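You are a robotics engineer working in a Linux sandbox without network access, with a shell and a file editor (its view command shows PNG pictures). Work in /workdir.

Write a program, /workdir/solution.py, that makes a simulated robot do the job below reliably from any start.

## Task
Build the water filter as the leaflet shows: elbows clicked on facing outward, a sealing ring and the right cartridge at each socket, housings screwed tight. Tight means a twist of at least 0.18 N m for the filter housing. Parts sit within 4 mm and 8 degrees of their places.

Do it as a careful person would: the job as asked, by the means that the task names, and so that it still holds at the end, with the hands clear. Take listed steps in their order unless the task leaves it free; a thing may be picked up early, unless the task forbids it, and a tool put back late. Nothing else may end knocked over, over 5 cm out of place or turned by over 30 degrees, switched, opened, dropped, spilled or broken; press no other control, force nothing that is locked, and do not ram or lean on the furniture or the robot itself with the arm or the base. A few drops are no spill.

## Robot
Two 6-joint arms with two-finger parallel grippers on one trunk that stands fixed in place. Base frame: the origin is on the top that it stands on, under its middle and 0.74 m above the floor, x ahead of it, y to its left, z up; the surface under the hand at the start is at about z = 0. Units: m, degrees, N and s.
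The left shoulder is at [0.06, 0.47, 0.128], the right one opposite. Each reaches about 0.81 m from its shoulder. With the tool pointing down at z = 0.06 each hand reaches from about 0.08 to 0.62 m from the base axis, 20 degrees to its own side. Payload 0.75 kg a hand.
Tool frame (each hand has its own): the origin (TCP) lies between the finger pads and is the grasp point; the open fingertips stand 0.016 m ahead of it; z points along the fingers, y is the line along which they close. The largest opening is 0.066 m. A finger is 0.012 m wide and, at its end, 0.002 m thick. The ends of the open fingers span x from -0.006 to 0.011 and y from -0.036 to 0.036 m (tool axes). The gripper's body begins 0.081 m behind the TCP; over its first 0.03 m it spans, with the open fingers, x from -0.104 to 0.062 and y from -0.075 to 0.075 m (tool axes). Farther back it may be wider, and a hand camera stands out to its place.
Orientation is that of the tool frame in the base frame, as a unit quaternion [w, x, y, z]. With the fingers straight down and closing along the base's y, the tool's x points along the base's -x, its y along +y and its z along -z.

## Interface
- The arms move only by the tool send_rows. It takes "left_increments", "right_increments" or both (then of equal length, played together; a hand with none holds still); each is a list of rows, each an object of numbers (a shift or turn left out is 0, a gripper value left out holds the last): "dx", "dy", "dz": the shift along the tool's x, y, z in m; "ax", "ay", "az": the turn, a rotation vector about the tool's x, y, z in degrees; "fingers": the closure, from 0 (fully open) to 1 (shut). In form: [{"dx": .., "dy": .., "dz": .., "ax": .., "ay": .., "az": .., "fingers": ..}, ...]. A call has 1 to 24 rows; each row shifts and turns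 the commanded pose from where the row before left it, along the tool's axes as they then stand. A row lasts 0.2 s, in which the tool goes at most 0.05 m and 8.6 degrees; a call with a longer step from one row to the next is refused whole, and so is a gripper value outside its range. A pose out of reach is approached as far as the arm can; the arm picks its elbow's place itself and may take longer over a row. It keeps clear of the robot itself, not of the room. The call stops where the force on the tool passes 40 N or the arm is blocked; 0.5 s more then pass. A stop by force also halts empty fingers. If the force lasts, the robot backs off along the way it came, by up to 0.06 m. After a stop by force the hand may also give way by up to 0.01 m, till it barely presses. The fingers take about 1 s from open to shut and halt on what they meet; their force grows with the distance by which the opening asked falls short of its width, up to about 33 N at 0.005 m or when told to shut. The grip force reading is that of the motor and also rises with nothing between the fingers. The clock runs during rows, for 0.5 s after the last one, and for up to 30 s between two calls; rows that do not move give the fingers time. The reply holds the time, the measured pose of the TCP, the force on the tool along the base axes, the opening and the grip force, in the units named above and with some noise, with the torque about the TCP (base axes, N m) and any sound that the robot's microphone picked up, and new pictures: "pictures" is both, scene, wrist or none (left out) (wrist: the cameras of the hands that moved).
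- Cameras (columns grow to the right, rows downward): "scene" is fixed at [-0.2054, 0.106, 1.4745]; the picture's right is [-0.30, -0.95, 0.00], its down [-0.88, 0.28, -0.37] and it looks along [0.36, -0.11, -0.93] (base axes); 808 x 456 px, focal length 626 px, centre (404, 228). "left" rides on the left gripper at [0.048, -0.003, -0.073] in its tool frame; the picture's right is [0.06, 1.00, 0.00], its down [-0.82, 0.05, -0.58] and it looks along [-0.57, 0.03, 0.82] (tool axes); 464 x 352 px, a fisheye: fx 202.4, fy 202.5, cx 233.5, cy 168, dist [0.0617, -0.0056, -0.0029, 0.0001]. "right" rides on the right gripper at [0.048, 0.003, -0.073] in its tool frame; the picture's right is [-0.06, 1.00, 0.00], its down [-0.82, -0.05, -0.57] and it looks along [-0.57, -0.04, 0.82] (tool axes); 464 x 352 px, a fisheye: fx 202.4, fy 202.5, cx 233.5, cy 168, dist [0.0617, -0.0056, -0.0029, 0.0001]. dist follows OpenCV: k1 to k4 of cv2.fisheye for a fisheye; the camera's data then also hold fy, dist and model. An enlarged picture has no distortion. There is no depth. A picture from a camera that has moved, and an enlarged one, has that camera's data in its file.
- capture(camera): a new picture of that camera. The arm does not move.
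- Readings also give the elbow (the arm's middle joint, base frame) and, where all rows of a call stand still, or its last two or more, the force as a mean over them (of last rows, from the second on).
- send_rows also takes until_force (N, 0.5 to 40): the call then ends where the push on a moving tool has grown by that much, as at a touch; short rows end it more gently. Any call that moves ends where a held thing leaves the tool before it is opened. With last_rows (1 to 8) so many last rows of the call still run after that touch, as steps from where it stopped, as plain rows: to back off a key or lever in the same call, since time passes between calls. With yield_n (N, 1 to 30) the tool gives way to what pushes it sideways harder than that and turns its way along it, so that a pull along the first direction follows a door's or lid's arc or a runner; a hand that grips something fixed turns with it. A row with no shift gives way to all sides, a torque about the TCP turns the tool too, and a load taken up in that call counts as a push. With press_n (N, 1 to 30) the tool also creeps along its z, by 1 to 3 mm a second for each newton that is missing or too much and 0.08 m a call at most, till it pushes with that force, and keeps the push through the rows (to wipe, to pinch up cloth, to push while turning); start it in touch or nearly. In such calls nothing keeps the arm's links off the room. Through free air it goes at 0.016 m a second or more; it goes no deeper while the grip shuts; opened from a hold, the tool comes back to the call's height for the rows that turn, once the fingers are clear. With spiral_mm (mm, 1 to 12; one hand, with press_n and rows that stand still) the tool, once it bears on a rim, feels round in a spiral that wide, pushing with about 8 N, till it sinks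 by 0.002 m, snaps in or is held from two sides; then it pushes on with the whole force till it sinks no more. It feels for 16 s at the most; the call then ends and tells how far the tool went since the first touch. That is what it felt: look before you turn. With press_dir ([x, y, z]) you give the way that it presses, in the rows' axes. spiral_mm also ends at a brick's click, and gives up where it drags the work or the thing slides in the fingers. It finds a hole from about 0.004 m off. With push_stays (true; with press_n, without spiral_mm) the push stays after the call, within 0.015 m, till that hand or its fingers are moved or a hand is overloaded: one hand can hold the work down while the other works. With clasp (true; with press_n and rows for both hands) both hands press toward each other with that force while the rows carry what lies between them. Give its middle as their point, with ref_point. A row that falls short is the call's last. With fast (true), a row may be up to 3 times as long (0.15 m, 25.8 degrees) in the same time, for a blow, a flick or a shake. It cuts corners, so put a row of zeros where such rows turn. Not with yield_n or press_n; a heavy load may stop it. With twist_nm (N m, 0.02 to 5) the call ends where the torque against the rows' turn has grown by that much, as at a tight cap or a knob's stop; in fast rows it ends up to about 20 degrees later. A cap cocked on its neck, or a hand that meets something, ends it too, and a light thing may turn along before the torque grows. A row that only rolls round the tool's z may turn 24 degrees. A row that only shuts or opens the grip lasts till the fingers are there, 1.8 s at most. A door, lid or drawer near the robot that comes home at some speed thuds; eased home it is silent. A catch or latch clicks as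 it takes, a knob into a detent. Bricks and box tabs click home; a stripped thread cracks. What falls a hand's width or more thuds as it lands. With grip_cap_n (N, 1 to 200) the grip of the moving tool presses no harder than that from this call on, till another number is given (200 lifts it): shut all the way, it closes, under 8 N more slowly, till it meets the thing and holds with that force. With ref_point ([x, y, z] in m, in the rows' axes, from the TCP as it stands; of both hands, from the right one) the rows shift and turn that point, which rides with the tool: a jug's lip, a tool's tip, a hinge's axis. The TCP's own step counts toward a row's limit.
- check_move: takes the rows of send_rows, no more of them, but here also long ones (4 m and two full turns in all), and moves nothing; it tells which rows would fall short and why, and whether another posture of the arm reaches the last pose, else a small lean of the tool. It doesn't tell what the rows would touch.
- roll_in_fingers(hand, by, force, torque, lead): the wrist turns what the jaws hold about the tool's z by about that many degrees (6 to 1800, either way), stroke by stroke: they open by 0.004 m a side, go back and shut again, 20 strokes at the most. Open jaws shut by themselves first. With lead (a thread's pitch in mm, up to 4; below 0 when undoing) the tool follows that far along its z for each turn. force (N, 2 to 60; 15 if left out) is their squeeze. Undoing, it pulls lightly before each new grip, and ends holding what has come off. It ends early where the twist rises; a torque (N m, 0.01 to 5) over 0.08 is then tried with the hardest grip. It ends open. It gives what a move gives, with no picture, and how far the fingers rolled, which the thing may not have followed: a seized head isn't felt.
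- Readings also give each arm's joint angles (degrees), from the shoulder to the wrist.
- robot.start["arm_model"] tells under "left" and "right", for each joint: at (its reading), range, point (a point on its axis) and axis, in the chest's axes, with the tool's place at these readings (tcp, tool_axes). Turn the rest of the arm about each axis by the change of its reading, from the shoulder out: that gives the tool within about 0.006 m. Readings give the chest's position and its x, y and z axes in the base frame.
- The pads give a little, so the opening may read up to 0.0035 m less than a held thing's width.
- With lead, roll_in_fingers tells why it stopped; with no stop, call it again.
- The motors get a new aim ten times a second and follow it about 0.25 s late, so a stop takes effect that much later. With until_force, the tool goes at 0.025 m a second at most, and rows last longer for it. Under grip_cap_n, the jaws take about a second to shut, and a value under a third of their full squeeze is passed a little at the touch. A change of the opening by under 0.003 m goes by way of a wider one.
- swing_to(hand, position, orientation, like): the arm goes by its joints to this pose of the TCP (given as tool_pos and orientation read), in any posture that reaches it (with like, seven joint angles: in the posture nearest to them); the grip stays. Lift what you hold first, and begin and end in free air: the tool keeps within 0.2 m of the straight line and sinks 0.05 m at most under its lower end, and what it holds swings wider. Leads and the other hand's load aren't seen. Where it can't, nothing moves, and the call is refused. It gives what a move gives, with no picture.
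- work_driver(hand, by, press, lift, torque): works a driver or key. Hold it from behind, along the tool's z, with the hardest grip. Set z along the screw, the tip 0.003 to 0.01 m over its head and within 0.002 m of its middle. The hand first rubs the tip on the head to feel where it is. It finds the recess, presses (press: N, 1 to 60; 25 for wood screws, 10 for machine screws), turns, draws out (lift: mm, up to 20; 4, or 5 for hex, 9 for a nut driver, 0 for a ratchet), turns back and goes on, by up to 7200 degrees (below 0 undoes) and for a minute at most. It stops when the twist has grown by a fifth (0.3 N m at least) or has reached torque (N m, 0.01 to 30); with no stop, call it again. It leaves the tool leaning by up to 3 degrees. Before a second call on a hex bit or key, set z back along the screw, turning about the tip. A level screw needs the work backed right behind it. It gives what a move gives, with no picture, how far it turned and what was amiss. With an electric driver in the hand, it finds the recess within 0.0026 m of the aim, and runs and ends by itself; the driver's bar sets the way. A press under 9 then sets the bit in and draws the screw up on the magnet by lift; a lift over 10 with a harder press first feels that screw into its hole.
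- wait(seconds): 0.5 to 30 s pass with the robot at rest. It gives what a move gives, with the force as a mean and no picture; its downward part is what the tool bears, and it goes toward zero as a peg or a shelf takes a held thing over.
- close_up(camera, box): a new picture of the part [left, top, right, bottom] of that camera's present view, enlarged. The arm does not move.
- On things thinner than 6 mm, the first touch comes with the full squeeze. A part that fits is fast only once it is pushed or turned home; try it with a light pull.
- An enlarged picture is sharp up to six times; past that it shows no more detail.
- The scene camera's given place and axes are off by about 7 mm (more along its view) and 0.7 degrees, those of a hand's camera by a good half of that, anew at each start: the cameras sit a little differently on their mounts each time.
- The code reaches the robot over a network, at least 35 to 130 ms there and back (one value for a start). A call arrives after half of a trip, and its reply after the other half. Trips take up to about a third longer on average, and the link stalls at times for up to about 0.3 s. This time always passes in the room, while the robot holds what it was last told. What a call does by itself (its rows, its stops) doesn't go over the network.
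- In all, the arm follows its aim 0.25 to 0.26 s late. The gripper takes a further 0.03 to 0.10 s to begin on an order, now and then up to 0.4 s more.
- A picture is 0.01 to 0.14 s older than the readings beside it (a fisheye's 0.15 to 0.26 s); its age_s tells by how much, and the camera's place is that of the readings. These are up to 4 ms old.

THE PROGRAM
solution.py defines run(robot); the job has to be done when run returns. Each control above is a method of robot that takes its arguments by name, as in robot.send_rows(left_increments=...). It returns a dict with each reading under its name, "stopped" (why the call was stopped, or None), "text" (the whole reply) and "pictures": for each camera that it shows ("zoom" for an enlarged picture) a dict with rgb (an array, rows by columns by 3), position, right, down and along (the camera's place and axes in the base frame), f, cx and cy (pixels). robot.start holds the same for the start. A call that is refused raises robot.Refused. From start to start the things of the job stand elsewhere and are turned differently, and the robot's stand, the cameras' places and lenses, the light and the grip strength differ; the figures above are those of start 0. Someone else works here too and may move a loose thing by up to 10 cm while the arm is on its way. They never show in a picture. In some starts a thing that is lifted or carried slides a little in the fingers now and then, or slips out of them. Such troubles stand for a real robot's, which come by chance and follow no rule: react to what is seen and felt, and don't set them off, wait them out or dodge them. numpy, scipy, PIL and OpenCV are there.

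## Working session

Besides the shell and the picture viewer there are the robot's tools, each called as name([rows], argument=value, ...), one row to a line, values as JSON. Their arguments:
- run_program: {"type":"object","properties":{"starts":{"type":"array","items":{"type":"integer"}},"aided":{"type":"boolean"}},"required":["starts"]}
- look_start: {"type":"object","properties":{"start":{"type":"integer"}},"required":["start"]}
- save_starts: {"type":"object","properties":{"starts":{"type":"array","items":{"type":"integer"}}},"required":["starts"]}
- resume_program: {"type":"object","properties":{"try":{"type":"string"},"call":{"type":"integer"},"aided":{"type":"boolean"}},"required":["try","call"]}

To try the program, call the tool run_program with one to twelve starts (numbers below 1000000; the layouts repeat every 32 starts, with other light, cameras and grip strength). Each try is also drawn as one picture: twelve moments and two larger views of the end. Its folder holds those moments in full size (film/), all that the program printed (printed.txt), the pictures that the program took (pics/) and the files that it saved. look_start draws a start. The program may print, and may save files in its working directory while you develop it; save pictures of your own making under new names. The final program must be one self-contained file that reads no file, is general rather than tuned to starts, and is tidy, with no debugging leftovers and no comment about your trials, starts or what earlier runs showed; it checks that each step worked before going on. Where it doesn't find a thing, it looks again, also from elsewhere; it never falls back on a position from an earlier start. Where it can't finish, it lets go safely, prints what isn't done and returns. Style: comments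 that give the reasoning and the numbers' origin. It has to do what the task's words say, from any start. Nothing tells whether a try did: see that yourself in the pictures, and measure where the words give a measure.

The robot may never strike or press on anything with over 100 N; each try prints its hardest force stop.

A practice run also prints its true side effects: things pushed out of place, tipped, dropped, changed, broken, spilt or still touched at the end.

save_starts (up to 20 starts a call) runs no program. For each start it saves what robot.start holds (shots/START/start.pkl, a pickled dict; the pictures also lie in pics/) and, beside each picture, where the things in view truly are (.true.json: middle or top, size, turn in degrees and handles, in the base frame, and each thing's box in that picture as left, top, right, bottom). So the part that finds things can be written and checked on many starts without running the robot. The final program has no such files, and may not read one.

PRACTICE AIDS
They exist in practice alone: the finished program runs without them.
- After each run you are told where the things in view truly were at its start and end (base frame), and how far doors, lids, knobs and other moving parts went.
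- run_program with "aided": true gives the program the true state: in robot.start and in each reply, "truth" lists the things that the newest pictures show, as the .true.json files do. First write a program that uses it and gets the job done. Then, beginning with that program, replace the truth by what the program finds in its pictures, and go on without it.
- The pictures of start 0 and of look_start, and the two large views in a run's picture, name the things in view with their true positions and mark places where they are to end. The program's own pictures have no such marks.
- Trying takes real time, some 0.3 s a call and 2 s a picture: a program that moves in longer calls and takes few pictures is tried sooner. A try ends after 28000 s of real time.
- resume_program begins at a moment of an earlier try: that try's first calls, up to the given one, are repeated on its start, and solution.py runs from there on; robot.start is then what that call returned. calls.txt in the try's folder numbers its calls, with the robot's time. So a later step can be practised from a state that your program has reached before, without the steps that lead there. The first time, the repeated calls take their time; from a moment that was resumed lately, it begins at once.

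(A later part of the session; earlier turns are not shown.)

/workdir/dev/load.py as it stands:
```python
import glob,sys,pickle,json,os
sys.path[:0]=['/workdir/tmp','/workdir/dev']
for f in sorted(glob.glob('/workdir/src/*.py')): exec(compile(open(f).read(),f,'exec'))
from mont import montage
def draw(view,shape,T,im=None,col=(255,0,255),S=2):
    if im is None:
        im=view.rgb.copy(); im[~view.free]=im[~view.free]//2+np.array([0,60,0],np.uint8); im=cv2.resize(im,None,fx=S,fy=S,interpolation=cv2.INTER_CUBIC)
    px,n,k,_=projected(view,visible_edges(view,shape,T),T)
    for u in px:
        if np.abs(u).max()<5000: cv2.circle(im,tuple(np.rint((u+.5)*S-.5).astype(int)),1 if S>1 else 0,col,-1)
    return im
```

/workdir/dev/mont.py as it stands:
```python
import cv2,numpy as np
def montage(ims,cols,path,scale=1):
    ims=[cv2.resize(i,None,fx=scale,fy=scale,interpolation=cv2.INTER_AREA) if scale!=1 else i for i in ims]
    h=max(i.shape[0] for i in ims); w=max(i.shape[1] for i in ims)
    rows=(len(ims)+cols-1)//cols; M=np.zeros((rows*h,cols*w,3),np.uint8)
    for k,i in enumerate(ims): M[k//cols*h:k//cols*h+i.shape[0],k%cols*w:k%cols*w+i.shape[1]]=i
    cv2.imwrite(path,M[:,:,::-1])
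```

```bash
cd /workdir; cat src/70_bench.py src/75_plan.py
```

```text
# ---------------------------------------------------------------------------
# The workbench: what is known to stand on it, and looking it over.
# ---------------------------------------------------------------------------

# Poses of the right hand (x, y, z, azimuth, lean, roll) from which each spot of its half
# of the table shows from three sides or more. The left hand uses their mirror images.
LOOKOUTS = np.array([(0.27, -0.42, 0.37, 0, 20, 0), (0.3, -0.3, 0.37, 20, 15, 0), (0.2, -0.18, 0.28, 104, -15, 90),
                     (0.32, -0.12, 0.29, 53, 0, 90), (0.38, -0.24, 0.29, 36, 0, 90), (0.38, -0.4, 0.28, 49, -15, -45),
                     (0.38, -0.54, 0.28, 28, -15, -45), (0.26, -0.48, 0.29, -43, -15, -45)])
# How a thing that stands flat on the table may be off its first guess.
FLAT = spread((0.01, 0.01, 0.001), (0.2, 0.2, 3))


class Bench:
    def __init__(self, robot):
        self.link = Link(robot)
        self.arms = [Arm(self.link, side) for side in SIDES]
        self.calibration = Calibration(self.arms)
        self.base, self.boards, self.leaflet = self.calibration.base, self.calibration.boards, None
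        self.elbows = [Elbow("blue elbow", "blue"), Elbow("green elbow", "green")]
        self.rings = [Ring("sealing ring", "red") for _ in SOCKETS]
        self.cartridges = [Cartridge("sediment cartridge", "white"), Cartridge("carbon cartridge", "black"),
                           Cartridge("membrane cartridge", "blue")]
        self.housings = [Housing("filter housing", "white") for _ in SOCKETS]
        self.parts = self.elbows + self.rings + self.cartridges + self.housings
        self.surveyed = False
        self.random = np.random.default_rng(0)

    def other(self, arm):
        return self.arms[1 - self.arms.index(arm)]

    def placed(self, but=()):
        """(part, pose) of the found parts that are in no hand."""
        held = [arm.holding for arm in self.arms]
        return [(part, part.pose if part.seat is None else self.base.pose @ part.seat) for part in self.parts
                if part.pose is not None and part not in held and part not in but]

    # -- What is in the way.

    def robot_blocks(self):
        """The mast between the arms, and the arms' stands."""
        stands = [Block(pose(arm.shoulder * [1, 1, 0]), 0.105, 0.05) for arm in self.arms]
        return [Block(pose((0, 0, 0.4)), 0.06, 0.4)] + stands

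    def board_blocks(self):
        blocks = []
        for T in (board.pose for board in self.boards if board.found):
            blocks.append(Block(T @ pose((0, 0, BOARD[2] / 2)), *BOARD / 2))
            # The ribs run along whichever side of a board has a raised ring.
            ribs = [Block(T @ side @ pose((RIBS_OUT, 0, 0)), *RIBS_HALF, RIB_TOP) for side in headings(0, 360, 90)]
            for ring, at in self.placed():
                if ring in self.rings and ring.middle[2] > (BOARD[2] + RIB_TOP + ring.height) / 2:
                    nearest = min(ribs, key=lambda block: abs(apply(block.into, at[:3, 3])[0]))
                    if nearest.distance(at[:3, 3]) < 0.02 and nearest not in blocks:
                        blocks.append(nearest)
        return blocks

    def blocks(self, but=()):
        """All that stands on the table."""
        blocks = self.robot_blocks()
        # Until it is found, the leaflet may be anywhere at the back of the table.
        blocks.append(Block(pose((0.65, 0, 0)), 0.17, 0.45, LEAFLET_TOP[2] + 0.01) if self.leaflet is None
                      else leaflet_block(self.leaflet))
        if not self.surveyed:
            return blocks + [Block(pose((0.4, 0, 0)), 0.3, 0.7, TALLEST)]
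        blocks += base_blocks(self.base.pose) + self.board_blocks()
        return blocks + [block for part, T in self.placed(but) for block in blocks_at(T, part.cylinders())]

    def screens(self, but=()):
        """All that may hide a thing from a camera."""
        poses = self.placed(but) + [(arm.holding, arm.load) for arm in self.arms
                                    if arm.holding is not None and arm.holding not in but]
        screens = [block for part, T in poses for block in blocks_at(T, part.opaque())]
        if self.base.found and self.base not in but:
            screens += base_blocks(self.base.pose)
        return screens

    def space(self, arm):
        other = self.other(arm)
        elbow, wrist, tool, _ = links(other.joints, other.origin)
        limbs = [rod(other.origin, elbow, 0.07), rod(elbow, wrist, 0.06), rod(wrist, tool[:3, 3], 0.11)]
        load = None if arm.holding is None else apply(arm.in_hand, arm.holding.skin())
        return Space(arm, self.blocks() + limbs, arm.width, load)

    # -- Getting about.

    def travel(self, arm, tool):
        """Takes the arm to a tool pose through free air."""
        goal = arm.joints_for(tool)
        if not in_range(goal):
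            raise Trouble(f"the {arm.side} arm cannot reach there")
        stopped = arm.follow(self.space(arm).route(goal))
        distance, degrees = gap(arm.tool, tool)
        if distance > 0.03 or degrees > 8:
            raise Trouble(f"the {arm.side} arm fell short by {distance:.3f} m ({stopped})")

    def visit(self, arm, tool):
        """Travels to a pose that is only one of many that would do; whether it got there."""
        try:
            self.travel(arm, tool)
        except Trouble:
            return False
        return True

    def rest(self, arm):
        """Parks the hand high up near its shoulder, clear of the other arm and of the parts."""
        side = np.sign(arm.shoulder[1])
        tool = pose(arm.shoulder * [1, 1, 0] + [0.2, -0.06 * side, 0.3], leaning(-17 * side, 15))
        if np.any(np.greater(gap(arm.tool, tool), (0.03, 20))):
            self.travel(arm, tool)

    def viewpoints(self, arm, target, distances, leans, swings, rolls):
        """Free tool poses that show the target in the upper part of the picture, above the fingers."""
        azimuth, poses = heading(target - arm.origin), []
        sight = unit([-0.2, 0, 1])
        for distance, lean, swing, roll in itertools.product(distances, leans, swings, rolls):
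            axes = leaning(azimuth + swing, lean, roll)
            poses.append(pose(target - axes @ (distance * sight + arm.nominal_mount[:3, 3]), axes))
        poses = np.array(poses)
        return poses[self.space(arm).clearance_at(poses) > MARGIN]

    # -- The base, and the calibration that rests on it.

    def sight_base(self, arm, view):
        """The base's pose as this view shows it, or None."""
        return self.calibration.sight(arm, view.behind(self.screens([self.base])), self.base)

    def spot_base(self, shots, evidence):
        """Seeks the base afresh in pictures, each with the arm as it stood; whether it was found."""
        before = self.base.pose
        for T in itertools.chain(*evidence.proposals(base_outline, headings(0, 360, 3), 3, 2)):
            self.base.guess(T, 0.02, 5)
            nearest = sorted(shots, key=lambda shot: gap(shot[0].camera, T)[0])[:6]
            if sum(self.sight_base(arm, arm.view(picture)) is not None for arm, picture in nearest):
                self.base.found = True
                return True
        self.base.guess(before, 0.002, 1)
        return False

    def find_base(self, arm):
        for target in ((0.27, -0.03, 0), (0.25, 0.1, 0), (0.25, -0.16, 0), (0.4, -0.03, 0), (0.15, -0.03, 0)):
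            poses = self.viewpoints(arm, np.array(target), (0.4, 0.35), (10, 20, 30), (0, 20, -20), (0, 30, -30))
            if len(poses) and self.visit(arm, poses[0]):
                picture = arm.picture()
                if self.spot_base([(arm, picture)], Evidence([arm.view(picture)])):
                    return
        raise Trouble("the filter base was not found")

    def calibrate(self, arm):
        """Views the base from postures as unlike each other as may be."""
        for _ in range(3):
            self.calibration.learn_mount(arm, arm.picture())
        for attempt in range(3):
            if attempt or not self.base.found:
                self.find_base(arm)
            poses = self.viewpoints(arm, self.base.pose[:3, 3], (0.29, 0.36), (-15, 0, 15, 30, 45),
                                    (-50, -25, 0, 25, 50), (-90, -45, 0, 45, 90))
            postures, chosen = arm.joints_for(poses) * [1, 1, 1, 1.5, 1.5, 0.5], []
            for _ in range(7):
                apart = np.linalg.norm(postures[:, None] - postures[chosen or [attempt]], axis=-1).min(1)
                chosen.append(int(apart.argmax()))
            sightings = [self.visit(arm, poses[k]) and self.sight_base(arm, arm.look()) is not None
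                         for k in sorted(chosen, key=lambda k: postures[k, 5])]
            if sum(sightings) >= 4:
                return
        raise Trouble(f"the {arm.side} hand's camera could not be calibrated")

    # -- Looking the table over.

    def look_round(self, scatter):
        """Pictures from all lookouts, each with the arm as it stood. With scatter, from somewhat elsewhere."""
        shots = []
        for arm in self.arms:
            side = -np.sign(arm.shoulder[1])
            for lookout in LOOKOUTS * [1, side, 1, side, 1, side]:
                tries = lookout + scatter * self.random.normal(size=(20, 6)) * [0.05, 0.05, 0.01, 15, 10, 30]
                poses = np.array([pose(each[:3], leaning(*each[3:])) for each in tries])
                poses = poses[self.space(arm).clearance_at(poses) > MARGIN]
                if len(poses) and self.visit(arm, poses[0]):
                    shots.append((arm.frozen(), arm.picture()))
            self.rest(arm)
        return shots

    def find_fixtures(self, shots):
        """Finds the base, the boards and the leaflet. The boards carry the calibration out to the table's sides."""
        views = [arm.view(picture) for arm, picture in shots]
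        evidence = Evidence(views)
        nearest = sorted(shots, key=lambda shot: gap(shot[0].camera, self.base.pose)[0])[:6]
        self.base.loosen(0.001, 0.3)
        if not sum(self.sight_base(arm, arm.view(picture)) is not None for arm, picture in nearest):
            self.spot_base(shots, evidence)
        evidence.clear(base_blocks(self.base.pose))
        fits = [fit(showing(views, T[:3, 3], 8) or views, board_outline, T, FLAT, reaches=(5, 3, 2, 2))
                for T, in evidence.proposals(board_outline, headings(0, 90, 2), 4, 1)]
        for board, found in zip(self.boards, sorted(fits, key=lambda each: -each.support)):
            board.guess(found.pose, 0.01, 2)
            near = [shot for shot in shots if gap(shot[0].camera, found.pose)[0] < 0.47]
            sightings = [self.calibration.sight(arm, arm.view(picture), board) is not None for arm, picture in near]
            board.found = any(sightings) or found.support > 0.55
        evidence.clear(self.board_blocks(), 0.012)
        # The leaflet faces the robot, more or less.
        fits = [fit(showing(views, T[:3, 3], 8) or views, leaflet_outline, T, FLAT, reaches=(8, 5, 3, 2))
                for T, in evidence.proposals(leaflet_outline, headings(-120, -60, 1), 8, 1)]
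        found = max(fits, key=lambda each: each.support, default=None)
        if found is not None and found.support > 0.55:
            self.leaflet = found.pose

    def find_parts(self, shots):
        """Finds all parts that are not yet fitted, those that are easiest to tell first."""
        for part in self.parts:
            if part.seat is None:
                part.pose = None
        views, base = [arm.view(picture) for arm, picture in shots], self.base.pose
        evidence = Evidence(views)
        evidence.clear(self.robot_blocks() + [Block(pose(arm.shoulder), 0.1, 0.1) for arm in self.arms], 0.015)
        evidence.clear([block for part, T in self.placed() for block in blocks_at(T, part.cylinders())], 0.003)
        evidence.clear([] if self.leaflet is None else [leaflet_block(self.leaflet)], 0)
        labels = [Block(base @ pose((c[0], LABEL_Y, SLAB[2])), *LABEL_HALF, 0.004) for c in SOCKETS]
        white, black, blue = self.cartridges
        for group, known in ((self.rings, []), (self.elbows[1:], []), ([blue], labels), (self.elbows[:1], []),
                             ([black], base_blocks(base)), (self.housings, []), ([white], [])):
            evidence.clear(known)
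            missing = [part for part in group if part.pose is None]
            if missing:
                screens = self.screens()
                poses = sought(evidence, [view.behind(screens) for view in views], missing[0], len(missing))
                for part, T in zip(missing, poses):
                    part.pose = T
                    evidence.clear(blocks_at(T, part.cylinders()))

    def survey(self):
        """Looks the whole table over, and again from elsewhere while something is missing."""
        for arm in self.arms:
            self.rest(arm)
        again, self.surveyed, shots = self.surveyed, False, []
        for scatter in (again, True, True):
            shots += self.look_round(scatter)
            self.find_fixtures(shots)
            self.find_parts(shots)
            if self.leaflet is not None and all(part.pose is not None for part in self.parts):
                break
        self.surveyed = True
# ---------------------------------------------------------------------------
# Choosing arm and grip, and where to stand a part in between.
# ---------------------------------------------------------------------------

# The hand comes to a part, and leaves it, along the fingers from this far back.
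STAND_OFF = 0.055
# A part is lifted this far before it is carried, which takes it off any peg or stem.
LIFT = 0.04


def usable(part, grips):
    """The grips that keep the body of the hand off the part."""
    blocks = blocks_at(np.eye(4), part.cylinders())
    return np.array([T for T in grips
                     if all((block.distance(apply(T, HAND_BALLS[:, :3])) > HAND_BALLS[:, 3]).all() for block in blocks)])


class Move:
    """Taking a part at rest with a grip, to set it down at stage or, if that is None, to fit it."""

    def __init__(self, cost, arm=None, rest=None, grip_pose=None, stage=None):
        self.cost, self.arm, self.rest, self.grip, self.stage = cost, arm, rest, grip_pose, stage


class Planner:
    # Taking and putting each have a merit of 2 at best, so that a perfect move costs 1.5.
    MOVE_COST = 5.5

    def __init__(self, bench):
        self.bench = bench

    def merits(self, arm, part, rests, grips, lift, least_gap=0.0002):
        """How well each grip (columns) suits the part at each resting pose (rows); -inf where it won't do.

        The hand must get there and away with open fingers, and be able to rise by lift."""
        tools = (rests[:, None] @ grips).reshape(-1, 4, 4)
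        space = Space(arm, self.bench.blocks([part]), part.opening)
        lean, slant = np.degrees(np.arccos(np.clip(-tools[:, 2, 2], -1, 1))), np.degrees(np.arcsin(np.clip(tools[:, 2, 1], -1, 1)))
        # The tool's x points up where the camera is above the hand; below it, it sees more of the work.
        merit = -(lean / 50) ** 2 - (slant / 18) ** 2 - np.clip(tools[:, 2, 0], 0, 1)
        alive = np.flatnonzero((lean < 85) & (np.abs(slant) < 38))
        worst, home = np.full(len(tools), np.inf), arm.joints_for(tools)
        for back, up in ((0, 0), (0, lift), (STAND_OFF, 0), (0.02, 0), (0, lift / 2)):
            q = arm.joints_for(pose((0, 0, up)) @ backed(tools[alive], back))
            gaps = np.where(np.abs(q - home[alive]).max(1) < 60, space.clearance(q), -1)
            slack = np.minimum(q - LOWEST, HIGHEST - q).min(1)
            worst[alive] = np.minimum(worst[alive], np.minimum(gaps / 0.012, 1) + np.minimum(slack / 15, 1))
            alive = alive[gaps > least_gap]
        result = np.full(len(tools), -np.inf)
        result[alive] = merit[alive] + worst[alive]
        return result.reshape(len(rests), len(grips))

    def table(self, part, T, grips, lift=LIFT):
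        """Merits by arm, by likeness of the pose, and by grip."""
        return np.array([self.merits(arm, part, part.likenesses(T), grips, lift) for arm in self.bench.arms])

    def free_spots(self, part, room, count):
        """Places on the bare table with this much room round them, spread out and near the part's way."""
        bench = self.bench
        places = grid((0.08, 0.62, 19), (-0.55, 0.45, 34), (0.006, 0.006, 1))
        free = np.min([block.distance(places + z * Z) for block in bench.blocks([part]) for z in (0, 0.06)], 0)
        reach = np.min([np.abs(np.linalg.norm(places - arm.shoulder, axis=1) - 0.4) for arm in bench.arms], 0)
        detour = segment_distance(places, part.middle, bench.base.pose[:3, 3])
        merit, spots = np.where(free > room, np.minimum(free - room, 0.07) - 0.3 * reach - 0.1 * detour, -np.inf), []
        while len(spots) < count and merit.max() > -np.inf:
            spots.append(places[merit.argmax()] * [1, 1, 0])
            merit[np.linalg.norm(places - spots[-1], axis=1) < 0.09] = -np.inf
        return spots

    def stages(self, part, lying):
        """Poses in which the part may be set down on the table."""
        if lying:
            attitudes = [rz(yaw) @ tipped for yaw in range(0, 360, 45) for tipped in part.lying]
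            spots = self.free_spots(part, part.height / 2 + 0.035, 3)
        else:
            attitudes = [rz(yaw) for yaw in (range(0, 360, 45) if len(part.spins) == 1 else [0])]
            spots = self.free_spots(part, part.radius + 0.03, 8 if len(attitudes) == 1 else 4)
        return [shifted(part.resting(axes), spot) for spot in spots for axes in attitudes]

    def fitting_merits(self, part, seat, grips):
        """The merits at the seat. A tall part's foot only shows if the camera is well off its axis."""
        cameras = grips @ self.bench.arms[0].nominal_mount[:, 3]
        blind = 3 * ramp(-np.hypot(cameras[:, 0], cameras[:, 1]), -0.045, -0.025) * (part.height > 0.05)
        goal = shifted(self.bench.base.pose @ seat, part.drop * Z)
        return self.table(part, goal, grips, part.clears + 0.012) - blind

    def plan(self, part, seat, direct_only=False):
        """The first move of the cheapest way to get the part to its seat."""
        move = self.plan_with(usable(part, part.grips()), part, seat, direct_only)
        if move.arm is None and not direct_only:
            move = self.plan_with(usable(part, part.grips() + part.makeshift_grips()), part, seat, False)
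        return move

    def plan_with(self, grips, part, seat, direct_only):
        start = part.grounded()
        taking = self.table(part, start, grips)
        if taking.max() == -np.inf:
            return Move(np.inf)
        stages, tables = [None, None], [taking.max(1), self.fitting_merits(part, seat, grips).max(1)]
        # More ways of setting it down are tried only while the best way so far is a poor one.
        for lying, good_enough in ((None, 3.7), (False, 8), (True, 0)):
            if lying is not None:
                more = self.stages(part, lying)
                stages += more
                tables += [self.table(part, shifted(T, part.drop * Z), grips).max(1) for T in more]
            flat = np.array(tables).reshape(len(tables), -1)
            costs = self.MOVE_COST - np.array([(row + flat).max(1) for row in flat])
            path = shortest_path(costs)
            cost = np.inf if path is None else costs[path[:-1], path[1:]].sum()
            if direct_only or cost < good_enough:
                break
        if path is None:
            return Move(cost)
        k, g = np.unravel_index((tables[0] + tables[path[1]]).argmax(), tables[0].shape)
        rest = part.likenesses(start)[taking[k, :, g].argmax()]
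        return Move(cost, self.bench.arms[k], rest, grips[g], stages[path[1]])

    def best_pose(self, arm, goals, lift):
        """Among poses for the held part and their likenesses, the one that suits the hand best."""
        part, poses = arm.holding, np.vstack([arm.holding.likenesses(T) for T in goals])
        # The grip is never quite the one that was planned, which the hand's model has 3 mm to spare for.
        merits = self.merits(arm, part, pose(part.drop * Z) @ poses, inv(arm.in_hand)[None], lift, -0.003)[:, 0]
        if merits.max() == -np.inf:
            raise Trouble(f"the {part.name} sits badly in the hand")
        return poses[merits.argmax()]
```

```bash
cd /workdir; cat src/80_handle.py src/85_fit.py src/90_job.py; cat dev/build.py; ls dev
```

```text
# ---------------------------------------------------------------------------
# Looking closely at parts, picking them up and putting them down.
# ---------------------------------------------------------------------------

# The share of its outline that a part must show in an enlarged picture.
SEEN = 0.7


class Handling:
    def __init__(self, bench):
        self.bench, self.planner = bench, Planner(bench)

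    # -- Looking.

    def close_view(self, arm, part, T, margin):
        return arm.look_closely(apply(T, part.skin()), margin).behind(self.bench.screens([part]))

    def see(self, arm, part, shift):
        """Fits a resting part anew, within about shift of where it was; whether it is there."""
        view = self.close_view(arm, part, part.pose, 0.006 + 2 * shift)
        loose = spread_about(part.pose, spread((shift, shift, 0.003), (2, 2, 4)), pose(part.middle))
        found = fit_near(view, part.outline, part.pose, loose)
        if found.support > SEEN:
            part.pose = found.pose
        return found.support > SEEN

    def see_held(self, arm):
        """Fits the held part's pose in the hand; whether it was found."""
        part, tool = arm.holding, arm.tool
        if arm.width < 0.008:
            arm.holding = arm.in_hand = None
            raise Trouble(f"the {part.name} has slipped out of the fingers")
        for margin, swings in ((0.01, [0]), (0.04, [0, -15, 15, -30, 30, -50, 50])):
            view, fits = self.close_view(arm, part, tool @ arm.in_hand, margin), []
            for swing in swings:
                # The fingers fix it across their faces, but it may slide along them, swing, and roll between them.
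                T = tool @ pose(axes=ry(swing)) @ arm.in_hand
                loose = spread_about(T, spread((0.004, 0.001, 0.004), (1.5, 6, 2)), tool) + spread(0, (0, 0, 8))
                fits.append(fit_near(view, part.outline, T, loose))
            found = max(fits, key=lambda each: each.support)
            if found.support > SEEN:
                arm.in_hand = inv(tool) @ found.pose
                return True
        return False

    def close_views(self, part):
        """Enlarged pictures of a part from three sides."""
        bench, views = self.bench, []
        for arm in sorted(bench.arms, key=lambda arm: np.linalg.norm(part.middle - arm.shoulder)):
            near = 0.13 + 0.6 * part.height
            poses = bench.viewpoints(arm, part.middle, (near, near + 0.05, near + 0.11), (-15, 0, 15, 30, 45),
                                     range(-90, 91, 30), (0, 90, -90))
            eyes = (poses @ arm.nominal_mount)[:, :3, 3] - part.middle
            lines = part.middle + np.linspace(0.1, 1, 30)[:, None, None] * eyes
            open_view = np.min([block.distance(lines).min(0) for block in bench.screens([part])], 0) > 0.005
            merit = np.where(open_view, -2 * np.linalg.norm(eyes, axis=1), -np.inf)
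            while len(views) < 3 and np.isfinite(merit).any():
                sides = [np.linalg.norm(unit(eyes) - unit(view.eye - part.middle), axis=1) for view in views]
                k = np.argmax(merit + (np.min(sides, 0) if views else 0))
                merit[k] = -np.inf
                bench.rest(bench.other(arm))
                if bench.visit(arm, poses[k]):
                    views.append(self.close_view(arm, part, part.pose, 0.022))
        if not views:
            raise Trouble(f"the {part.name} cannot be looked at")
        return views

    def inspect(self, part):
        """Settles which way round a part lies, which the wide pictures leave in doubt."""
        views = self.close_views(part)
        # Some 1.2 pixels to the millimetre let the first fits reach far enough.
        views = [view.shrunk(max(1, round(view.focal[0] / np.linalg.norm(view.eye - part.middle) / 1200))) for view in views]
        found = best_fit(views, part, part.alternatives(), reaches=(8, 5, 3))
        if found.support < 0.6 or colour_match(views, part, found.pose) < part.least_colour:
            raise Trouble(f"the {part.name} is not where it was")
        part.pose = found.pose

    def check_surroundings(self, arm, tool):
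        """From well back, makes sure that the tall things round a place still stand where they did."""
        bench = self.bench
        poses = np.array([backed(tool, back) for back in (0.16, 0.13, 0.1)])
        poses = poses[bench.space(arm).clearance_at(poses) > 0.01]
        if not len(poses) or not bench.visit(arm, poses[0]):
            return
        view = arm.look()
        for part, T in bench.placed():
            if part.seat is None and part.height > 0.05 and np.linalg.norm(part.middle - tool[:3, 3]) < 0.25:
                found = fit([view.behind(bench.screens([part]))], part.outline, T, part_spread(part, 0.004, 3), reaches=(4, 3, 2))
                if found.visible > 0.6 * len(part.outline(apply(inv(T), view.eye)).arrays()[0]) and found.support < 0.45:
                    raise Trouble(f"the {part.name} has been moved")

    # -- Taking and leaving.

    def move_in(self, arm, tool, speed=0.05):
        """Goes straight to a pose close to things, and does not push on if something is in the way."""
        if arm.glide(tool, speed) or gap(arm.tool, tool)[0] > 0.007:
            raise Trouble(f"the {arm.side} hand met something")
        arm.settle(tool, across=0.0012, height=0.0015, tries=3)

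    def reach(self, arm, part, grip_pose):
        """Brings the open fingers round a part, looking at it twice on the way in."""
        bench = self.bench
        bench.rest(bench.other(arm))
        arm.set_opening(part.opening)
        if part.seat is None:
            self.check_surroundings(arm, part.pose @ grip_pose)
        bench.travel(arm, backed(part.pose @ grip_pose, STAND_OFF))
        arm.is_at_work = True
        for shift, back in ((0.005, 0.025), (0.002, 0)):
            if not self.see(arm, part, shift):
                raise Trouble(f"the {part.name} is not where it was")
            self.move_in(arm, backed(part.pose @ grip_pose, back))

    def squeeze(self, arm, part, grip_pose):
        arm.set_opening(0)
        # The pads give by up to 3.5 mm, and a housing's tube is as much thinner than its collar.
        if not -0.009 < arm.width - part.span(grip_pose) < 0.004:
            raise Trouble(f"the fingers closed to {arm.width:.3f} m on the {part.name}")

    def pick(self, part, move):
        arm, part.pose = move.arm, move.rest
        self.reach(arm, part, move.grip)
        tool = arm.tool
        self.squeeze(arm, part, move.grip)
        in_hand = inv(tool) @ part.pose
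        # Closing draws the part to the middle between the fingers.
        arm.holding, arm.in_hand = part, shifted(in_hand, -Y * apply(in_hand, move.grip[:3, 3])[1])
        arm.glide(shifted(tool, LIFT * Z), 0.06)
        if not self.see_held(arm):
            arm.glide(tool, 0.04)
            self.let_go(arm)
            raise Trouble(f"the {part.name} was not seen in the hand")
        arm.is_at_work = False

    def withdraw(self, arm, opening):
        """Opens the fingers and draws them straight back."""
        arm.set_opening(opening)
        start = arm.tool
        for back in (0.02, STAND_OFF):
            arm.glide(backed(start, back), 0.06)
        arm.is_at_work = False

    def let_go(self, arm):
        part = arm.holding
        part.pose = arm.load
        arm.holding = arm.in_hand = None
        self.withdraw(arm, part.opening)

    def set_down(self, arm, stages):
        """Stands or lays the held part on the table, in whichever of these poses suits the hand best."""
        part = arm.holding
        for height in (LIFT, 0.015):
            goal = self.planner.best_pose(arm, stages, LIFT)
            self.bench.travel(arm, shifted(goal, height * Z) @ inv(arm.in_hand))
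            self.see_held(arm)
            stages = [goal]
        self.move_in(arm, shifted(goal, (part.drop + 0.003) * Z) @ inv(arm.in_hand), 0.03)
        arm.press(2, 6)
        self.let_go(arm)
        part.pose = shifted(goal, (part.pose - goal)[:3, 3] * [1, 1, 0])
        if not self.see(arm, part, 0.005):
            raise Trouble(f"the {part.name} did not stay as it was set down")

    def free_hand(self, arm):
        """After a mishap: draws the hand back, and puts down what it holds."""
        part = arm.holding
        if part is not None and arm.width > 0.008:
            if arm.is_at_work:
                arm.glide(shifted(arm.tool, LIFT * Z), 0.04)
                arm.is_at_work = False
            self.set_down(arm, self.planner.stages(part, False) + self.planner.stages(part, True))
        arm.holding = arm.in_hand = None
        if arm.is_at_work:
            self.withdraw(arm, min(arm.width + 0.014, OPEN))
        arm.set_opening(OPEN)
# ---------------------------------------------------------------------------
# Fitting parts to the base, and screwing the housings tight.
# ---------------------------------------------------------------------------

# A housing sinks two turns of its 4 mm thread. The task asks for 0.18 N m; the wrist's
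# reading may be 0.1 N m off, and from about 0.6 N m on the loose base turns along.
PITCH, THREAD, TIGHT = 0.004, 0.008, 0.33


class Fitting(Handling):
    def find_base(self, arm):
        """The base's pose as the hand sees it now; it may have been nudged, or moved altogether."""
        bench, picture = self.bench, arm.picture()
        for shift, degrees in ((0.0005, 0.2), (0.005, 3)):
            bench.base.loosen(shift, degrees)
            base = bench.sight_base(arm, arm.view(picture))
            if base is not None:
                return base
        return None

    def hover(self, arm, seat):
        """Brings the held part over its seat. Gives the base's pose, and the seat as turned to suit the hand."""
        bench, part, base = self.bench, arm.holding, None
        clear = part.clears + 0.012
        for extra in (0.06, 0.03, 0):
            seat = inv(bench.base.pose) @ self.planner.best_pose(arm, [bench.base.pose @ seat], clear - part.drop)
            tool = shifted(bench.base.pose @ seat, (clear + extra) * Z) @ inv(arm.in_hand)
            if extra and (base is not None or bench.space(arm).clearance_at(tool)[0] < 0.01):
                continue
            bench.travel(arm, tool)
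            seen = self.find_base(arm)
            base = base if seen is None else seen
            if not self.see_held(arm):
                raise Trouble(f"the {part.name} was not seen in the hand")
        if base is None:
            raise Trouble("the base is not where it was")
        return base, seat

    def lower(self, arm, goal, height, step):
        """Takes the held part to a height over its goal in steps, each of which corrects the last, or until it bears."""
        for _ in range(int(abs(arm.load[2, 3] - goal[2, 3] - height) / step) + 5):
            level = max(height, arm.load[2, 3] - goal[2, 3] - step)
            arm.glide(shifted(goal, level * Z) @ inv(arm.in_hand), 0.04)
            # In free air the upward force reads within 4 N of zero.
            if abs(arm.load[2, 3] - goal[2, 3] - height) < 0.0015 or (level < arm.load[2, 3] - goal[2, 3] and arm.reading("contact_force")[2] > 6):
                return

    def has_entered(self, arm, goal):
        self.see_held(arm)
        return arm.load[2, 3] - goal[2, 3] < arm.holding.entry - 0.0025

    def insert(self, arm, seat):
        part = arm.holding
        base, seat = self.hover(arm, seat)
        arm.is_at_work = True
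        self.bench.link.sounds.clear()
        # If it catches on the rim and cannot feel its way in, the aim is tried a millimetre to each side.
        for aside in np.vstack([np.zeros(3), circle(0.001, n=4)]):
            self.lower(arm, base @ seat, part.entry + 0.007, 0.012)
            seen = self.find_base(arm)
            base = base if seen is None else seen
            self.see_held(arm)
            goal = shifted(base @ seat, aside)
            arm.settle(shifted(goal, (part.entry + 0.003) * Z) @ inv(arm.in_hand), arm.in_hand[:3, 3], 0.0006, 0.0015)
            self.lower(arm, goal, part.entry - 0.005, 0.003)
            if self.has_entered(arm, goal):
                break
            if part.push:
                arm.press(max(part.push, 8), 4, spiral_mm=3)
                if self.has_entered(arm, goal):
                    break
        else:
            raise Trouble(f"the {part.name} does not go onto its place")
        self.push_home(arm, goal)
        self.let_go(arm)
        return seat

    def push_home(self, arm, goal):
        part, sounds = arm.holding, self.bench.link.sounds
        if part.kind != "elbow":
            self.lower(arm, goal, part.drop + 0.001, 0.005)
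            if part.push:
                arm.press(part.push, 5)
            return
        for more in (0, 4, 8):
            if sounds[-1:] != ["snap"]:
                arm.press(part.push + more, 10)
        if sounds[-1:] != ["snap"]:
            raise Trouble(f"the {part.name} did not click")

    def misfit(self, arm, part, seat):
        """How far (m, degrees) a part is seen to be from its seat."""
        seen = self.find_base(arm)
        goal = (self.bench.base.pose if seen is None else seen) @ seat
        part.pose = goal
        if not self.see(arm, part, 0.003):
            raise Trouble(f"the {part.name} is not seen on its place")
        degrees = angle(part.pose[:3, 2], Z) if len(part.spins) > 1 else gap(goal, part.pose)[1]
        return gap(goal, part.pose)[0], degrees

    # -- Screwing.

    def stroke(self, housing):
        """The arm, and the grips on the cap that make the longest clockwise stroke with the least lean.

        The far socket may be out of reach of an upright hand. A leaning one goes round the housing's axis."""
        bench, azimuths, options = self.bench, np.arange(360, -360, -10), []
        place = pose(housing.pose[:3, 3])
        for arm, lean in itertools.product(bench.arms, (0, 7, -7, 14, -14, 21, -21)):
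            grips = np.array([pose(0.114 * Z, leaning(azimuth, lean)) for azimuth in azimuths])
            q, space = arm.joints_for(place @ grips), Space(arm, bench.blocks([housing]), OPEN)
            # A nearly straight arm is too stiff along itself to give way to the housing.
            good = (space.clearance(q) > 0.004) & (q[:, 2] > 32)
            starts = space.clearance_at(backed(place @ grips, STAND_OFF)) > 0.004
            good[1:] &= np.abs(np.diff(q, axis=0)).max(1) < 25
            for first in np.flatnonzero(starts[:36]):
                count = np.cumprod(good[first:first + 19]).sum()
                if count > 6:
                    merit = count - abs(lean) - np.abs(q[first:first + count, 5]).max() / 100 + q[first, 2] / 100
                    options.append((merit, arm, grips[first:first + count]))
        if not options:
            raise Trouble("no hand can turn the housing")
        _, arm, grips = max(options, key=lambda option: option[0])
        return arm, inv(housing.pose) @ place @ grips

    def twist(self, arm):
        """The torque against a clockwise turn. Only the last joint bears it, and that has little friction."""
        return -arm.reading("moment") @ arm.read_pose[:3, 2]

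    def tighten(self, arm, centre):
        """Turns on in small steps; whether the twist gets as far as TIGHT."""
        for _ in range(8):
            if self.twist(arm) > TIGHT:
                return True
            arm.glide(pose(centre, rz(-1.5)) @ pose(-centre) @ arm.tool)
        return self.twist(arm) > TIGHT

    def screw(self, housing):
        """Turns a housing that rests on its thread until it is tight. Gives the arm that did it."""
        housing.pose = self.bench.base.pose @ housing.seat
        arm, grips = self.stroke(housing)
        self.reach(arm, housing, grips[0])
        place = pose(housing.pose[:3, 3], aligning(housing.pose[:3, 2], Z) @ housing.pose[:3, :3])
        sinking = PITCH / 36 * np.arange(len(grips))
        for _ in range(int(1.5 * THREAD / sinking[-1]) + 1):
            self.move_in(arm, place @ grips[0])
            self.squeeze(arm, housing, grips[0])
            # Aiming a millimetre deeper keeps the housing on its thread.
            path = arm.joints_for([shifted(place @ T, -(0.001 + sunk) * Z) for T, sunk in zip(grips, sinking)])
            stopped = arm.follow(path[1:], 0.08, twist_nm=0.15)
            is_tight = (stopped or self.twist(arm) > 0.15) and self.tighten(arm, place[:3, 3])
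            arm.set_opening(OPEN)
            if is_tight:
                self.withdraw(arm, OPEN)
                return arm
            done = np.abs(path - arm.joints).max(1).argmin()
            place = shifted(place, -min(sinking[done], place[2, 3] - housing.pose[2, 3] + THREAD) * Z)
            arm.follow(arm.joints_for(place @ grips[done::-1]))
        raise Trouble("the housing does not get tight")
# ---------------------------------------------------------------------------
# The job, in the leaflet's order.
# ---------------------------------------------------------------------------

# The task allows 4 mm and 8 degrees; the pictures tell both to within a quarter of that.
ALLOWED = (0.003, 6)
ATTEMPTS = 5


class Job:
    def __init__(self, robot):
        self.bench = Bench(robot)
        self.hands = Fitting(self.bench)
        self.tight = []

    def steps(self):
        """(the parts of which one is needed, its seat on the base) for each step."""
        bench = self.bench
        # The blue elbow goes on IN and the green one on OUT, each with its spout away from the other.
        steps = [([elbow], pose((*stem, elbow.level), rz(yaw))) for elbow, stem, yaw in zip(bench.elbows, STEMS, (180, 0))]
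        for parts in (bench.rings, bench.cartridges, bench.housings):
            seats = [pose((*socket, parts[0].level)) for socket in SOCKETS]
            # The farthest socket comes first, so that the hand need not reach over what it has fitted.
            for k in np.argsort([-apply(bench.base.pose, seat[:3, 3])[0] for seat in seats]):
                steps.append(([parts[k]] if parts is bench.cartridges else parts, seats[k]))
        return steps

    def prepare(self):
        bench = self.bench
        for arm in bench.arms:
            bench.rest(arm)
        for arm in bench.arms:
            bench.calibrate(arm)
            bench.rest(arm)
        bench.survey()

    def recover(self):
        for arm in self.bench.arms:
            self.hands.free_hand(arm)
        self.bench.survey()

    def choose(self, parts, seat):
        """The loose part that is easiest to fit there."""
        loose = [part for part in parts if part.pose is not None and part.seat is None]
        if not loose:
            raise Trouble(f"no {parts[0].name} was found")
        goal = self.bench.base.pose @ seat
        there = [part for part in loose if np.linalg.norm(part.middle - apply(goal, part.centroid)) < 0.03]
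        return min(there or loose, key=lambda part: self.hands.planner.plan(part, seat, direct_only=True).cost)

    def fit(self, part, seat):
        hands = self.hands
        if part.is_in_doubt:
            hands.inspect(part)
        for _ in range(4):
            move = hands.planner.plan(part, seat)
            if move.arm is None:
                break
            hands.pick(part, move)
            if move.stage is None:
                seat = hands.insert(move.arm, seat)
                distance, degrees = hands.misfit(move.arm, part, seat)
                if distance > ALLOWED[0] or degrees > ALLOWED[1]:
                    raise Trouble(f"the {part.name} sits {distance:.4f} m and {degrees:.0f} degrees off")
                part.seat = seat
                return
            hands.set_down(move.arm, [move.stage])
        raise Trouble(f"no way was found to bring the {part.name} to its place")

    def screw(self, housing):
        arm, seat = self.hands.screw(housing), shifted(housing.seat, -THREAD * Z)
        if self.hands.misfit(arm, housing, seat)[0] > ALLOWED[0]:
            raise Trouble("the housing has stopped before the end of its thread")
        housing.seat = seat
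        self.tight.append(housing)

    def fitted(self, parts, seat):
        """The one of the parts that has been fitted there, or None."""
        return next((part for part in parts if part.seat is not None and gap(part.seat, seat)[0] < 0.02), None)

    def is_done(self, parts, seat):
        part = self.fitted(parts, seat)
        return part is not None and (part.kind != "housing" or part in self.tight)

    def do(self, parts, seat):
        if self.fitted(parts, seat) is None:
            self.fit(self.choose(parts, seat), seat)
        if not self.is_done(parts, seat):
            self.screw(self.fitted(parts, seat))

    def build(self):
        self.prepare()
        for parts, seat in self.steps():
            for attempt in range(ATTEMPTS):
                try:
                    if attempt:
                        self.recover()
                    self.do(parts, seat)
                    break
                except Trouble as trouble:
                    print(f"Trying again: {trouble}.")
            else:
                raise Trouble(f"the {parts[0].name} could not be fitted")

    def finish(self):
        for arm in self.bench.arms:
            try:
                self.hands.free_hand(arm)
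                self.bench.rest(arm)
            except Trouble as trouble:
                print(f"The {arm.side} hand could not be cleared: {trouble}.")
        undone = [parts[0].name for parts, seat in self.steps() if not self.is_done(parts, seat)]
        print(f"Not done: {', '.join(undone)}." if undone else "The filter is built.")


def run(robot):
    job = Job(robot)
    try:
        job.build()
    except Trouble as trouble:
        print(f"Giving up: {trouble}.")
    job.finish()
"""build.py [final] | [run call] [stop=kind]"""
import glob,sys
text='\n\n'.join(open(f).read().rstrip('\n')+'\n' for f in sorted(glob.glob('/workdir/src/*.py')))
a=sys.argv[1:]
if a!=['final']:
    stop=[x[5:] for x in a if x.startswith('stop=')]; a=[x for x in a if not x.startswith('stop=')]
    text+=open('/workdir/dev/tail.py').read()+f"RESUMES={ {x.split("start")[1]:(x,int(n)) for x,n in zip(a[::2],a[1::2])} }\nSTOP_AT={stop[0] if stop else None!r}\n"
open('/workdir/solution.py','w').write(text); compile(text,'s','exec'); print(text.count('\n'),'lines')
__pycache__
aid.py
basefit.py
be.py
build.py
cal3.py
cal4.py
cam0.py
col.py
col2.py
det1.py
det2.py
det3.py
det4.py
ed.py
fingerfit.py
geomfit.py
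kin0.py
kinfit.py
kinfit2.py
kk.py
lf.py
lh.py
lk4.py
load.py
look0.py
m.py
mont.py
parts1.py
parts2.py
parts3.py
parts4.py
pl1.py
pl2.py
pl3.py
reach.py
s.sh
stem.py
stic.py
stic2.py
sv.py
sv2.py
tail.py
```

```bash
cd /workdir; ls runs; grep ">>" runs/022_start21/spy.txt | tail -80; cat dev/kk.py dev/ed.py dev/m.py
```

```text
002_start1
004_start24
005_start24
006_start21
007_start21
008_start15
008_start21
008_start3
009_start15
009_start21
010_start21
010_start3
011_start3
012_start21
012_start3
013_start3
014_start21
015_start3
016_start21
017_start21
018_start21
019_start21
020_start0
020_start1
020_start10
020_start11
020_start14
020_start16
020_start19
020_start2
020_start4
020_start5
020_start7
020_start9
021_start15
021_start21
022_start21
>> 404 base sup 0.98 n110 [0.2 0.3 0.2]mm [ 0.  -0.1  0. ]deg local [0.3 0.1 0.2]mm [ 0.  -0.1  0. ]deg
>> 405 held True sup 0.71 n96 tool-in-part [-1.1 -0.3  1.4] [0.2 0.6 3.4] w 0.031 foot [ 0.6  0.3 32.5]mm [ 0.4 -0.6  3.5]deg
>> 410 lower 19 (3) [ 0.1  0.1 19.4]mm [-0.   0.2 -0.1]deg F [-0.4 -1.1  0.8]
>> 411 held True sup 0.73 n99 tool-in-part [ 0.  -0.2 -0. ] [0.1 0.  2.9] w 0.031 foot [ 0.2  0.3 19.4]mm [0.1 0.1 2.8]deg
>> 415 lower 1 (4) [ 0.4 -0.5  1.4]mm [-0.1 -0.2  0.1]deg F [ 0.8 -0.1  9.2]
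>> 420 base sup 0.96 n217 [ 0.8 -0.3  0.1]mm [-0.  -0.1 -0. ]deg local [ 0.5 -0.2  0.1]mm [-0.  -0.1 -0. ]deg
>> 421 see True sup 0.93 n131 [ 1.3 -0.3  2.6]mm [-0.1 -0.8  0.7]deg
>> 421 MISFIT sediment cartridge 2.9 0.9
>> 421 STEP filter housing t=630.9 real=344 cpu=25
>> 421 PLAN filter housing [ 450.9 -509.    61.3] tilt 1 cost 2.2 right lean 29 grip 30  0s
>> 425 around fil 0.95/0.8 fil 0.79/0.8 fil 0.85/1.0
>> 427 see True sup 0.95 n192 [-3.   0.4  3.9]mm [ 0.5 -0.7 -0. ]deg
>> 430 see True sup 0.96 n195 [ 0.9 -0.1  0. ]mm [-0.1 -0.2  0. ]deg
>> 435 held True sup 0.90 n163 tool-in-part [ 0.1 -0.2 -0. ] [0.4 0.3 0.5] w 0.0543 
>> 437 base sup 1.00 n6 None 
>> 438 held True sup 0.90 n162 tool-in-part [-0.   0.3  0. ] [-1.2 -0.  -2.2] w 0.0543 
>> 438 TROUBLE the base is not where it was
>> 441 held True sup 0.84 n152 tool-in-part [-0.1 -0.2 -0.1] [ 0.3 -0.1  0.8] w 0.0543 
>> 443 held True sup 0.90 n162 tool-in-part [-0.1 -0.2  0.2] [1.4 0.1 2.5] w 0.0543 
>> 449 see True sup 0.90 n183 [-0.4 -0.4  4.6]mm [ 0.2 -0.1 -0.5]deg
>> 485 SURVEY 9s missing [] leaflet True [True, True] base [291.1   8.1] 5.9
>> 485 STEP filter housing t=727.3 real=430 cpu=38
>> 485 PLAN filter housing [ 482.5 -302.4   75.5] tilt 1 cost 2.2 right lean 29 grip 30  0s
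>> 488 around fil 0.00/0.0 fil 0.88/1.0
>> 490 see True sup 0.96 n196 [-1.2 -0.4  2.9]mm [ 0.9 -0.6 -0.2]deg
>> 492 see True sup 0.95 n194 [0.1 0.2 0.3]mm [ 0.1 -0.1 -0.1]deg
>> 497 held True sup 0.94 n171 tool-in-part [ 0.3  0.2 -0.3] [ 0.  -0.1 -0.4] w 0.0545 
>> 499 base sup 1.00 n1 None 
>> 500 held True sup 0.91 n165 tool-in-part [ 0.  -0.1 -0.1] [ 0.5 -0.1  1.1] w 0.0545 
>> 502 base sup 1.00 n4 None 
>> 503 held True sup 0.93 n167 tool-in-part [ 0.1  0.1 -0.1] [-1.7 -0.1 -3. ] w 0.0545 
>> 503 TROUBLE the base is not where it was
>> 506 held True sup 0.90 n162 tool-in-part [-0.2 -0.1  0. ] [-1.  -0.  -1.7] w 0.0545 
>> 508 held True sup 0.92 n167 tool-in-part [-0.  0.  0.] [-0.7  0.  -1.2] w 0.0545 
>> 517 see True sup 0.90 n183 [1.7 0.4 4.1]mm [ 0.1 -0.3  0.3]deg
>> 554 SURVEY 10s missing [] leaflet True [True, True] base [290.9   8.3] 6.1
>> 554 STEP filter housing t=838.7 real=534 cpu=53
>> 554 PLAN filter housing [ 360.1 -382.7   76.8] tilt 1 cost 2.2 right lean 29 grip 30  1s
>> 557 around fil 0.92/1.0 fil 0.79/0.9
>> 559 see True sup 0.97 n197 [-0.4 -0.9  3. ]mm [0.8 0.8 0.6]deg
>> 562 see True sup 0.95 n193 [0.1 0.4 0.2]mm [0.1 0.  0. ]deg
>> 566 held True sup 0.90 n164 tool-in-part [-0.1  0.2  0.3] [-1.   0.1 -1.9] w 0.0538 
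>> 568 base sup 1.00 n5 None 
>> 569 held True sup 0.92 n168 tool-in-part [ 0.1  0.  -0.2] [-0.7 -0.2 -1.2] w 0.0538 
>> 569 TROUBLE the base is not where it was
>> 573 held True sup 0.93 n169 tool-in-part [-0.2 -0.   0.1] [-0.5  0.1 -0.9] w 0.0538 
>> 575 held True sup 0.97 n176 tool-in-part [-0.  0.  0.] [-0.6  0.  -1. ] w 0.0538 
>> 581 see True sup 0.96 n196 [-0.1  0.1  3.2]mm [-0.4  0.2 -0.3]deg
>> 618 SURVEY 10s missing [] leaflet True [True, True] base [291.6   7.6] 6.1
>> 618 STEP filter housing t=951.8 real=631 cpu=66
>> 618 PLAN filter housing [ 113.6 -189.3   61.2] tilt 0 cost 2.2 right lean 30 grip 30  0s
>> 621 around fil 0.88/1.0 fil 0.77/1.0
>> 623 see True sup 0.88 n180 [1.2 0.5 5.3]mm [ 0.7  0.3 -0.6]deg
>> 625 see True sup 0.90 n184 [-0.6  0.2 -0.3]mm [ 0.1  0.1 -0.5]deg
>> 630 held True sup 0.90 n162 tool-in-part [ 0.4 -0.1 -0.7] [-0.9  0.1 -0.9] w 0.0543 
>> 632 base sup 1.00 n2 None 
>> 633 held True sup 0.92 n167 tool-in-part [-0.1  0.1 -0. ] [-1.1 -0.  -2. ] w 0.0543 
>> 635 base sup 1.00 n4 None 
>> 636 held True sup 0.92 n165 tool-in-part [-0.1  0.1  0. ] [-2.3  0.  -4.1] w 0.0544 
>> 636 TROUBLE the base is not where it was
>> 639 held True sup 0.85 n153 tool-in-part [-0.2  0.   0. ] [-0.8  0.  -1.5] w 0.0544 
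>> 641 held True sup 0.94 n170 tool-in-part [ 0.2 -0.3 -0. ] [-1.3 -0.1 -1.8] w 0.0544 
>> 650 see True sup 0.95 n192 [5.7 5.  6.1]mm [ 0.1 -0.2  0.7]deg
>> 687 SURVEY 9s missing [] leaflet True [True, True] base [291.2   7.9] 6.1
>> 687 STEP filter housing t=1069.3 real=740 cpu=80
>> 687 PLAN filter housing [ 112.9 -187.6   63.4] tilt 1 cost 2.2 right lean 29 grip 30  0s
>> 690 around fil 0.83/1.0 fil 0.86/1.0
>> 692 see True sup 0.93 n188 [-1.3  2.1  5.1]mm [ 0.6 -0.9 -0.5]deg
>> 694 see True sup 0.90 n183 [0.  0.6 0.1]mm [ 0.1 -0.1 -0.1]deg
>> 698 held True sup 0.84 n151 tool-in-part [0.2 0.  0.5] [ 1.8 -0.4  1.9] w 0.0538 
>> 700 base sup 1.00 n3 None 
>> 701 held True sup 0.93 n168 tool-in-part [-0.1 -0.  -0. ] [-0.6 -0.1 -1. ] w 0.0537 
>> 703 base sup 1.00 n5 None 
>> 704 held True sup 0.92 n166 tool-in-part [-0.2  0.2  0.1] [-1.7  0.1 -3.1] w 0.0537 
>> 704 TROUBLE the base is not where it was
>> 704 TROUBLE the filter housing could not be fitted
>> 707 held True sup 0.87 n158 tool-in-part [-1.  -0.   0.6] [-3.8 -0.2 -6. ] w 0.0533 
>> 709 held True sup 0.91 n163 tool-in-part [ 0.2  0.2 -0.1] [-0.  -0.1 -0.3] w 0.0533 
>> 718 see True sup 0.90 n184 [-0.7  1.3  5.7]mm [ 0.4  0.2 -1.4]deg
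>> 720 END t=1126.8 real=790 cpu=85
from load import *
import types,load
np.set_printoptions(suppress=True,linewidth=200)
m=types.ModuleType('sol'); m.__dict__.update(load.__dict__); sys.modules['sol']=m
def mm(v): return np.round(np.asarray(v)*1000,1)
def dd(A,B):
    d=difference(A,B); R=A[:3,:3]; return f"{mm(R@d[:3])}mm {np.round(np.degrees(R@d[3:]),1)}deg"
def K(f):
    o=pickle.load(open(f if f[0]=='/' else '/workdir/runs/'+f,'rb'))
    def fix(v):
        if isinstance(v,list): return [fix(x) for x in v]
        if isinstance(v,View): v.log=v.log.astype(np.float32)
        return v
    return fix(o)
def marks(view,shape,T,S=2,reach=2):
    im=np.clip(np.exp(view.log)-12,0,255).astype(np.uint8); im[~view.free]=im[~view.free]//2+np.array([0,60,0],np.uint8); im=cv2.resize(im,None,fx=S,fy=S,interpolation=cv2.INTER_CUBIC)
    e=visible_edges(view,shape,T); px,n,k,_=projected(view,e,T); seen=view.shows(px+np.array([-2,0,2])[:,None,None]*n).all(0)
    sl,off,found=edge_offsets(view,e,T,reach); ok=found&(np.abs(off)<np.maximum(1.2,.0004*np.linalg.norm(sl[:,:3],axis=1)))
    for u,g,f in zip(px[seen],ok,found): cv2.circle(im,tuple(np.rint((u+.5)*S-.5).astype(int).tolist()),1,(0,255,255) if g else (255,0,0) if f else (255,0,255),-1)
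    return im
def show(ims,cols=3,scale=1): montage(ims,cols,'/workdir/tmp/a.png',scale)
def edit(path,*pairs):
    p='/workdir/'+(path if '/' in path else 'src/'+path); s=open(p).read()
    for a,b in zip(pairs[::2],pairs[1::2]):
        assert s.count(a)==1,(path,s.count(a),a[:80]); s=s.replace(a,b)
    open(p,'w').write(s)
def between(path,a,b,new):
    p='/workdir/'+(path if '/' in path else 'src/'+path); s=open(p).read(); assert s.count(a)==1,(a,s.count(a)); i=s.index(a); j=s.index(b,i+1) if b else len(s)
    open(p,'w').write(s[:i]+new+s[j:])
import sys,cv2,glob
from mont import montage
cols=int(sys.argv[1]); scale=float(sys.argv[2]); fs=[f for a in sys.argv[3:] for f in sorted(glob.glob(a))]
print(fs); montage([cv2.imread(f)[:,:,::-1] for f in fs],cols,'/workdir/tmp/a.png',scale)
```

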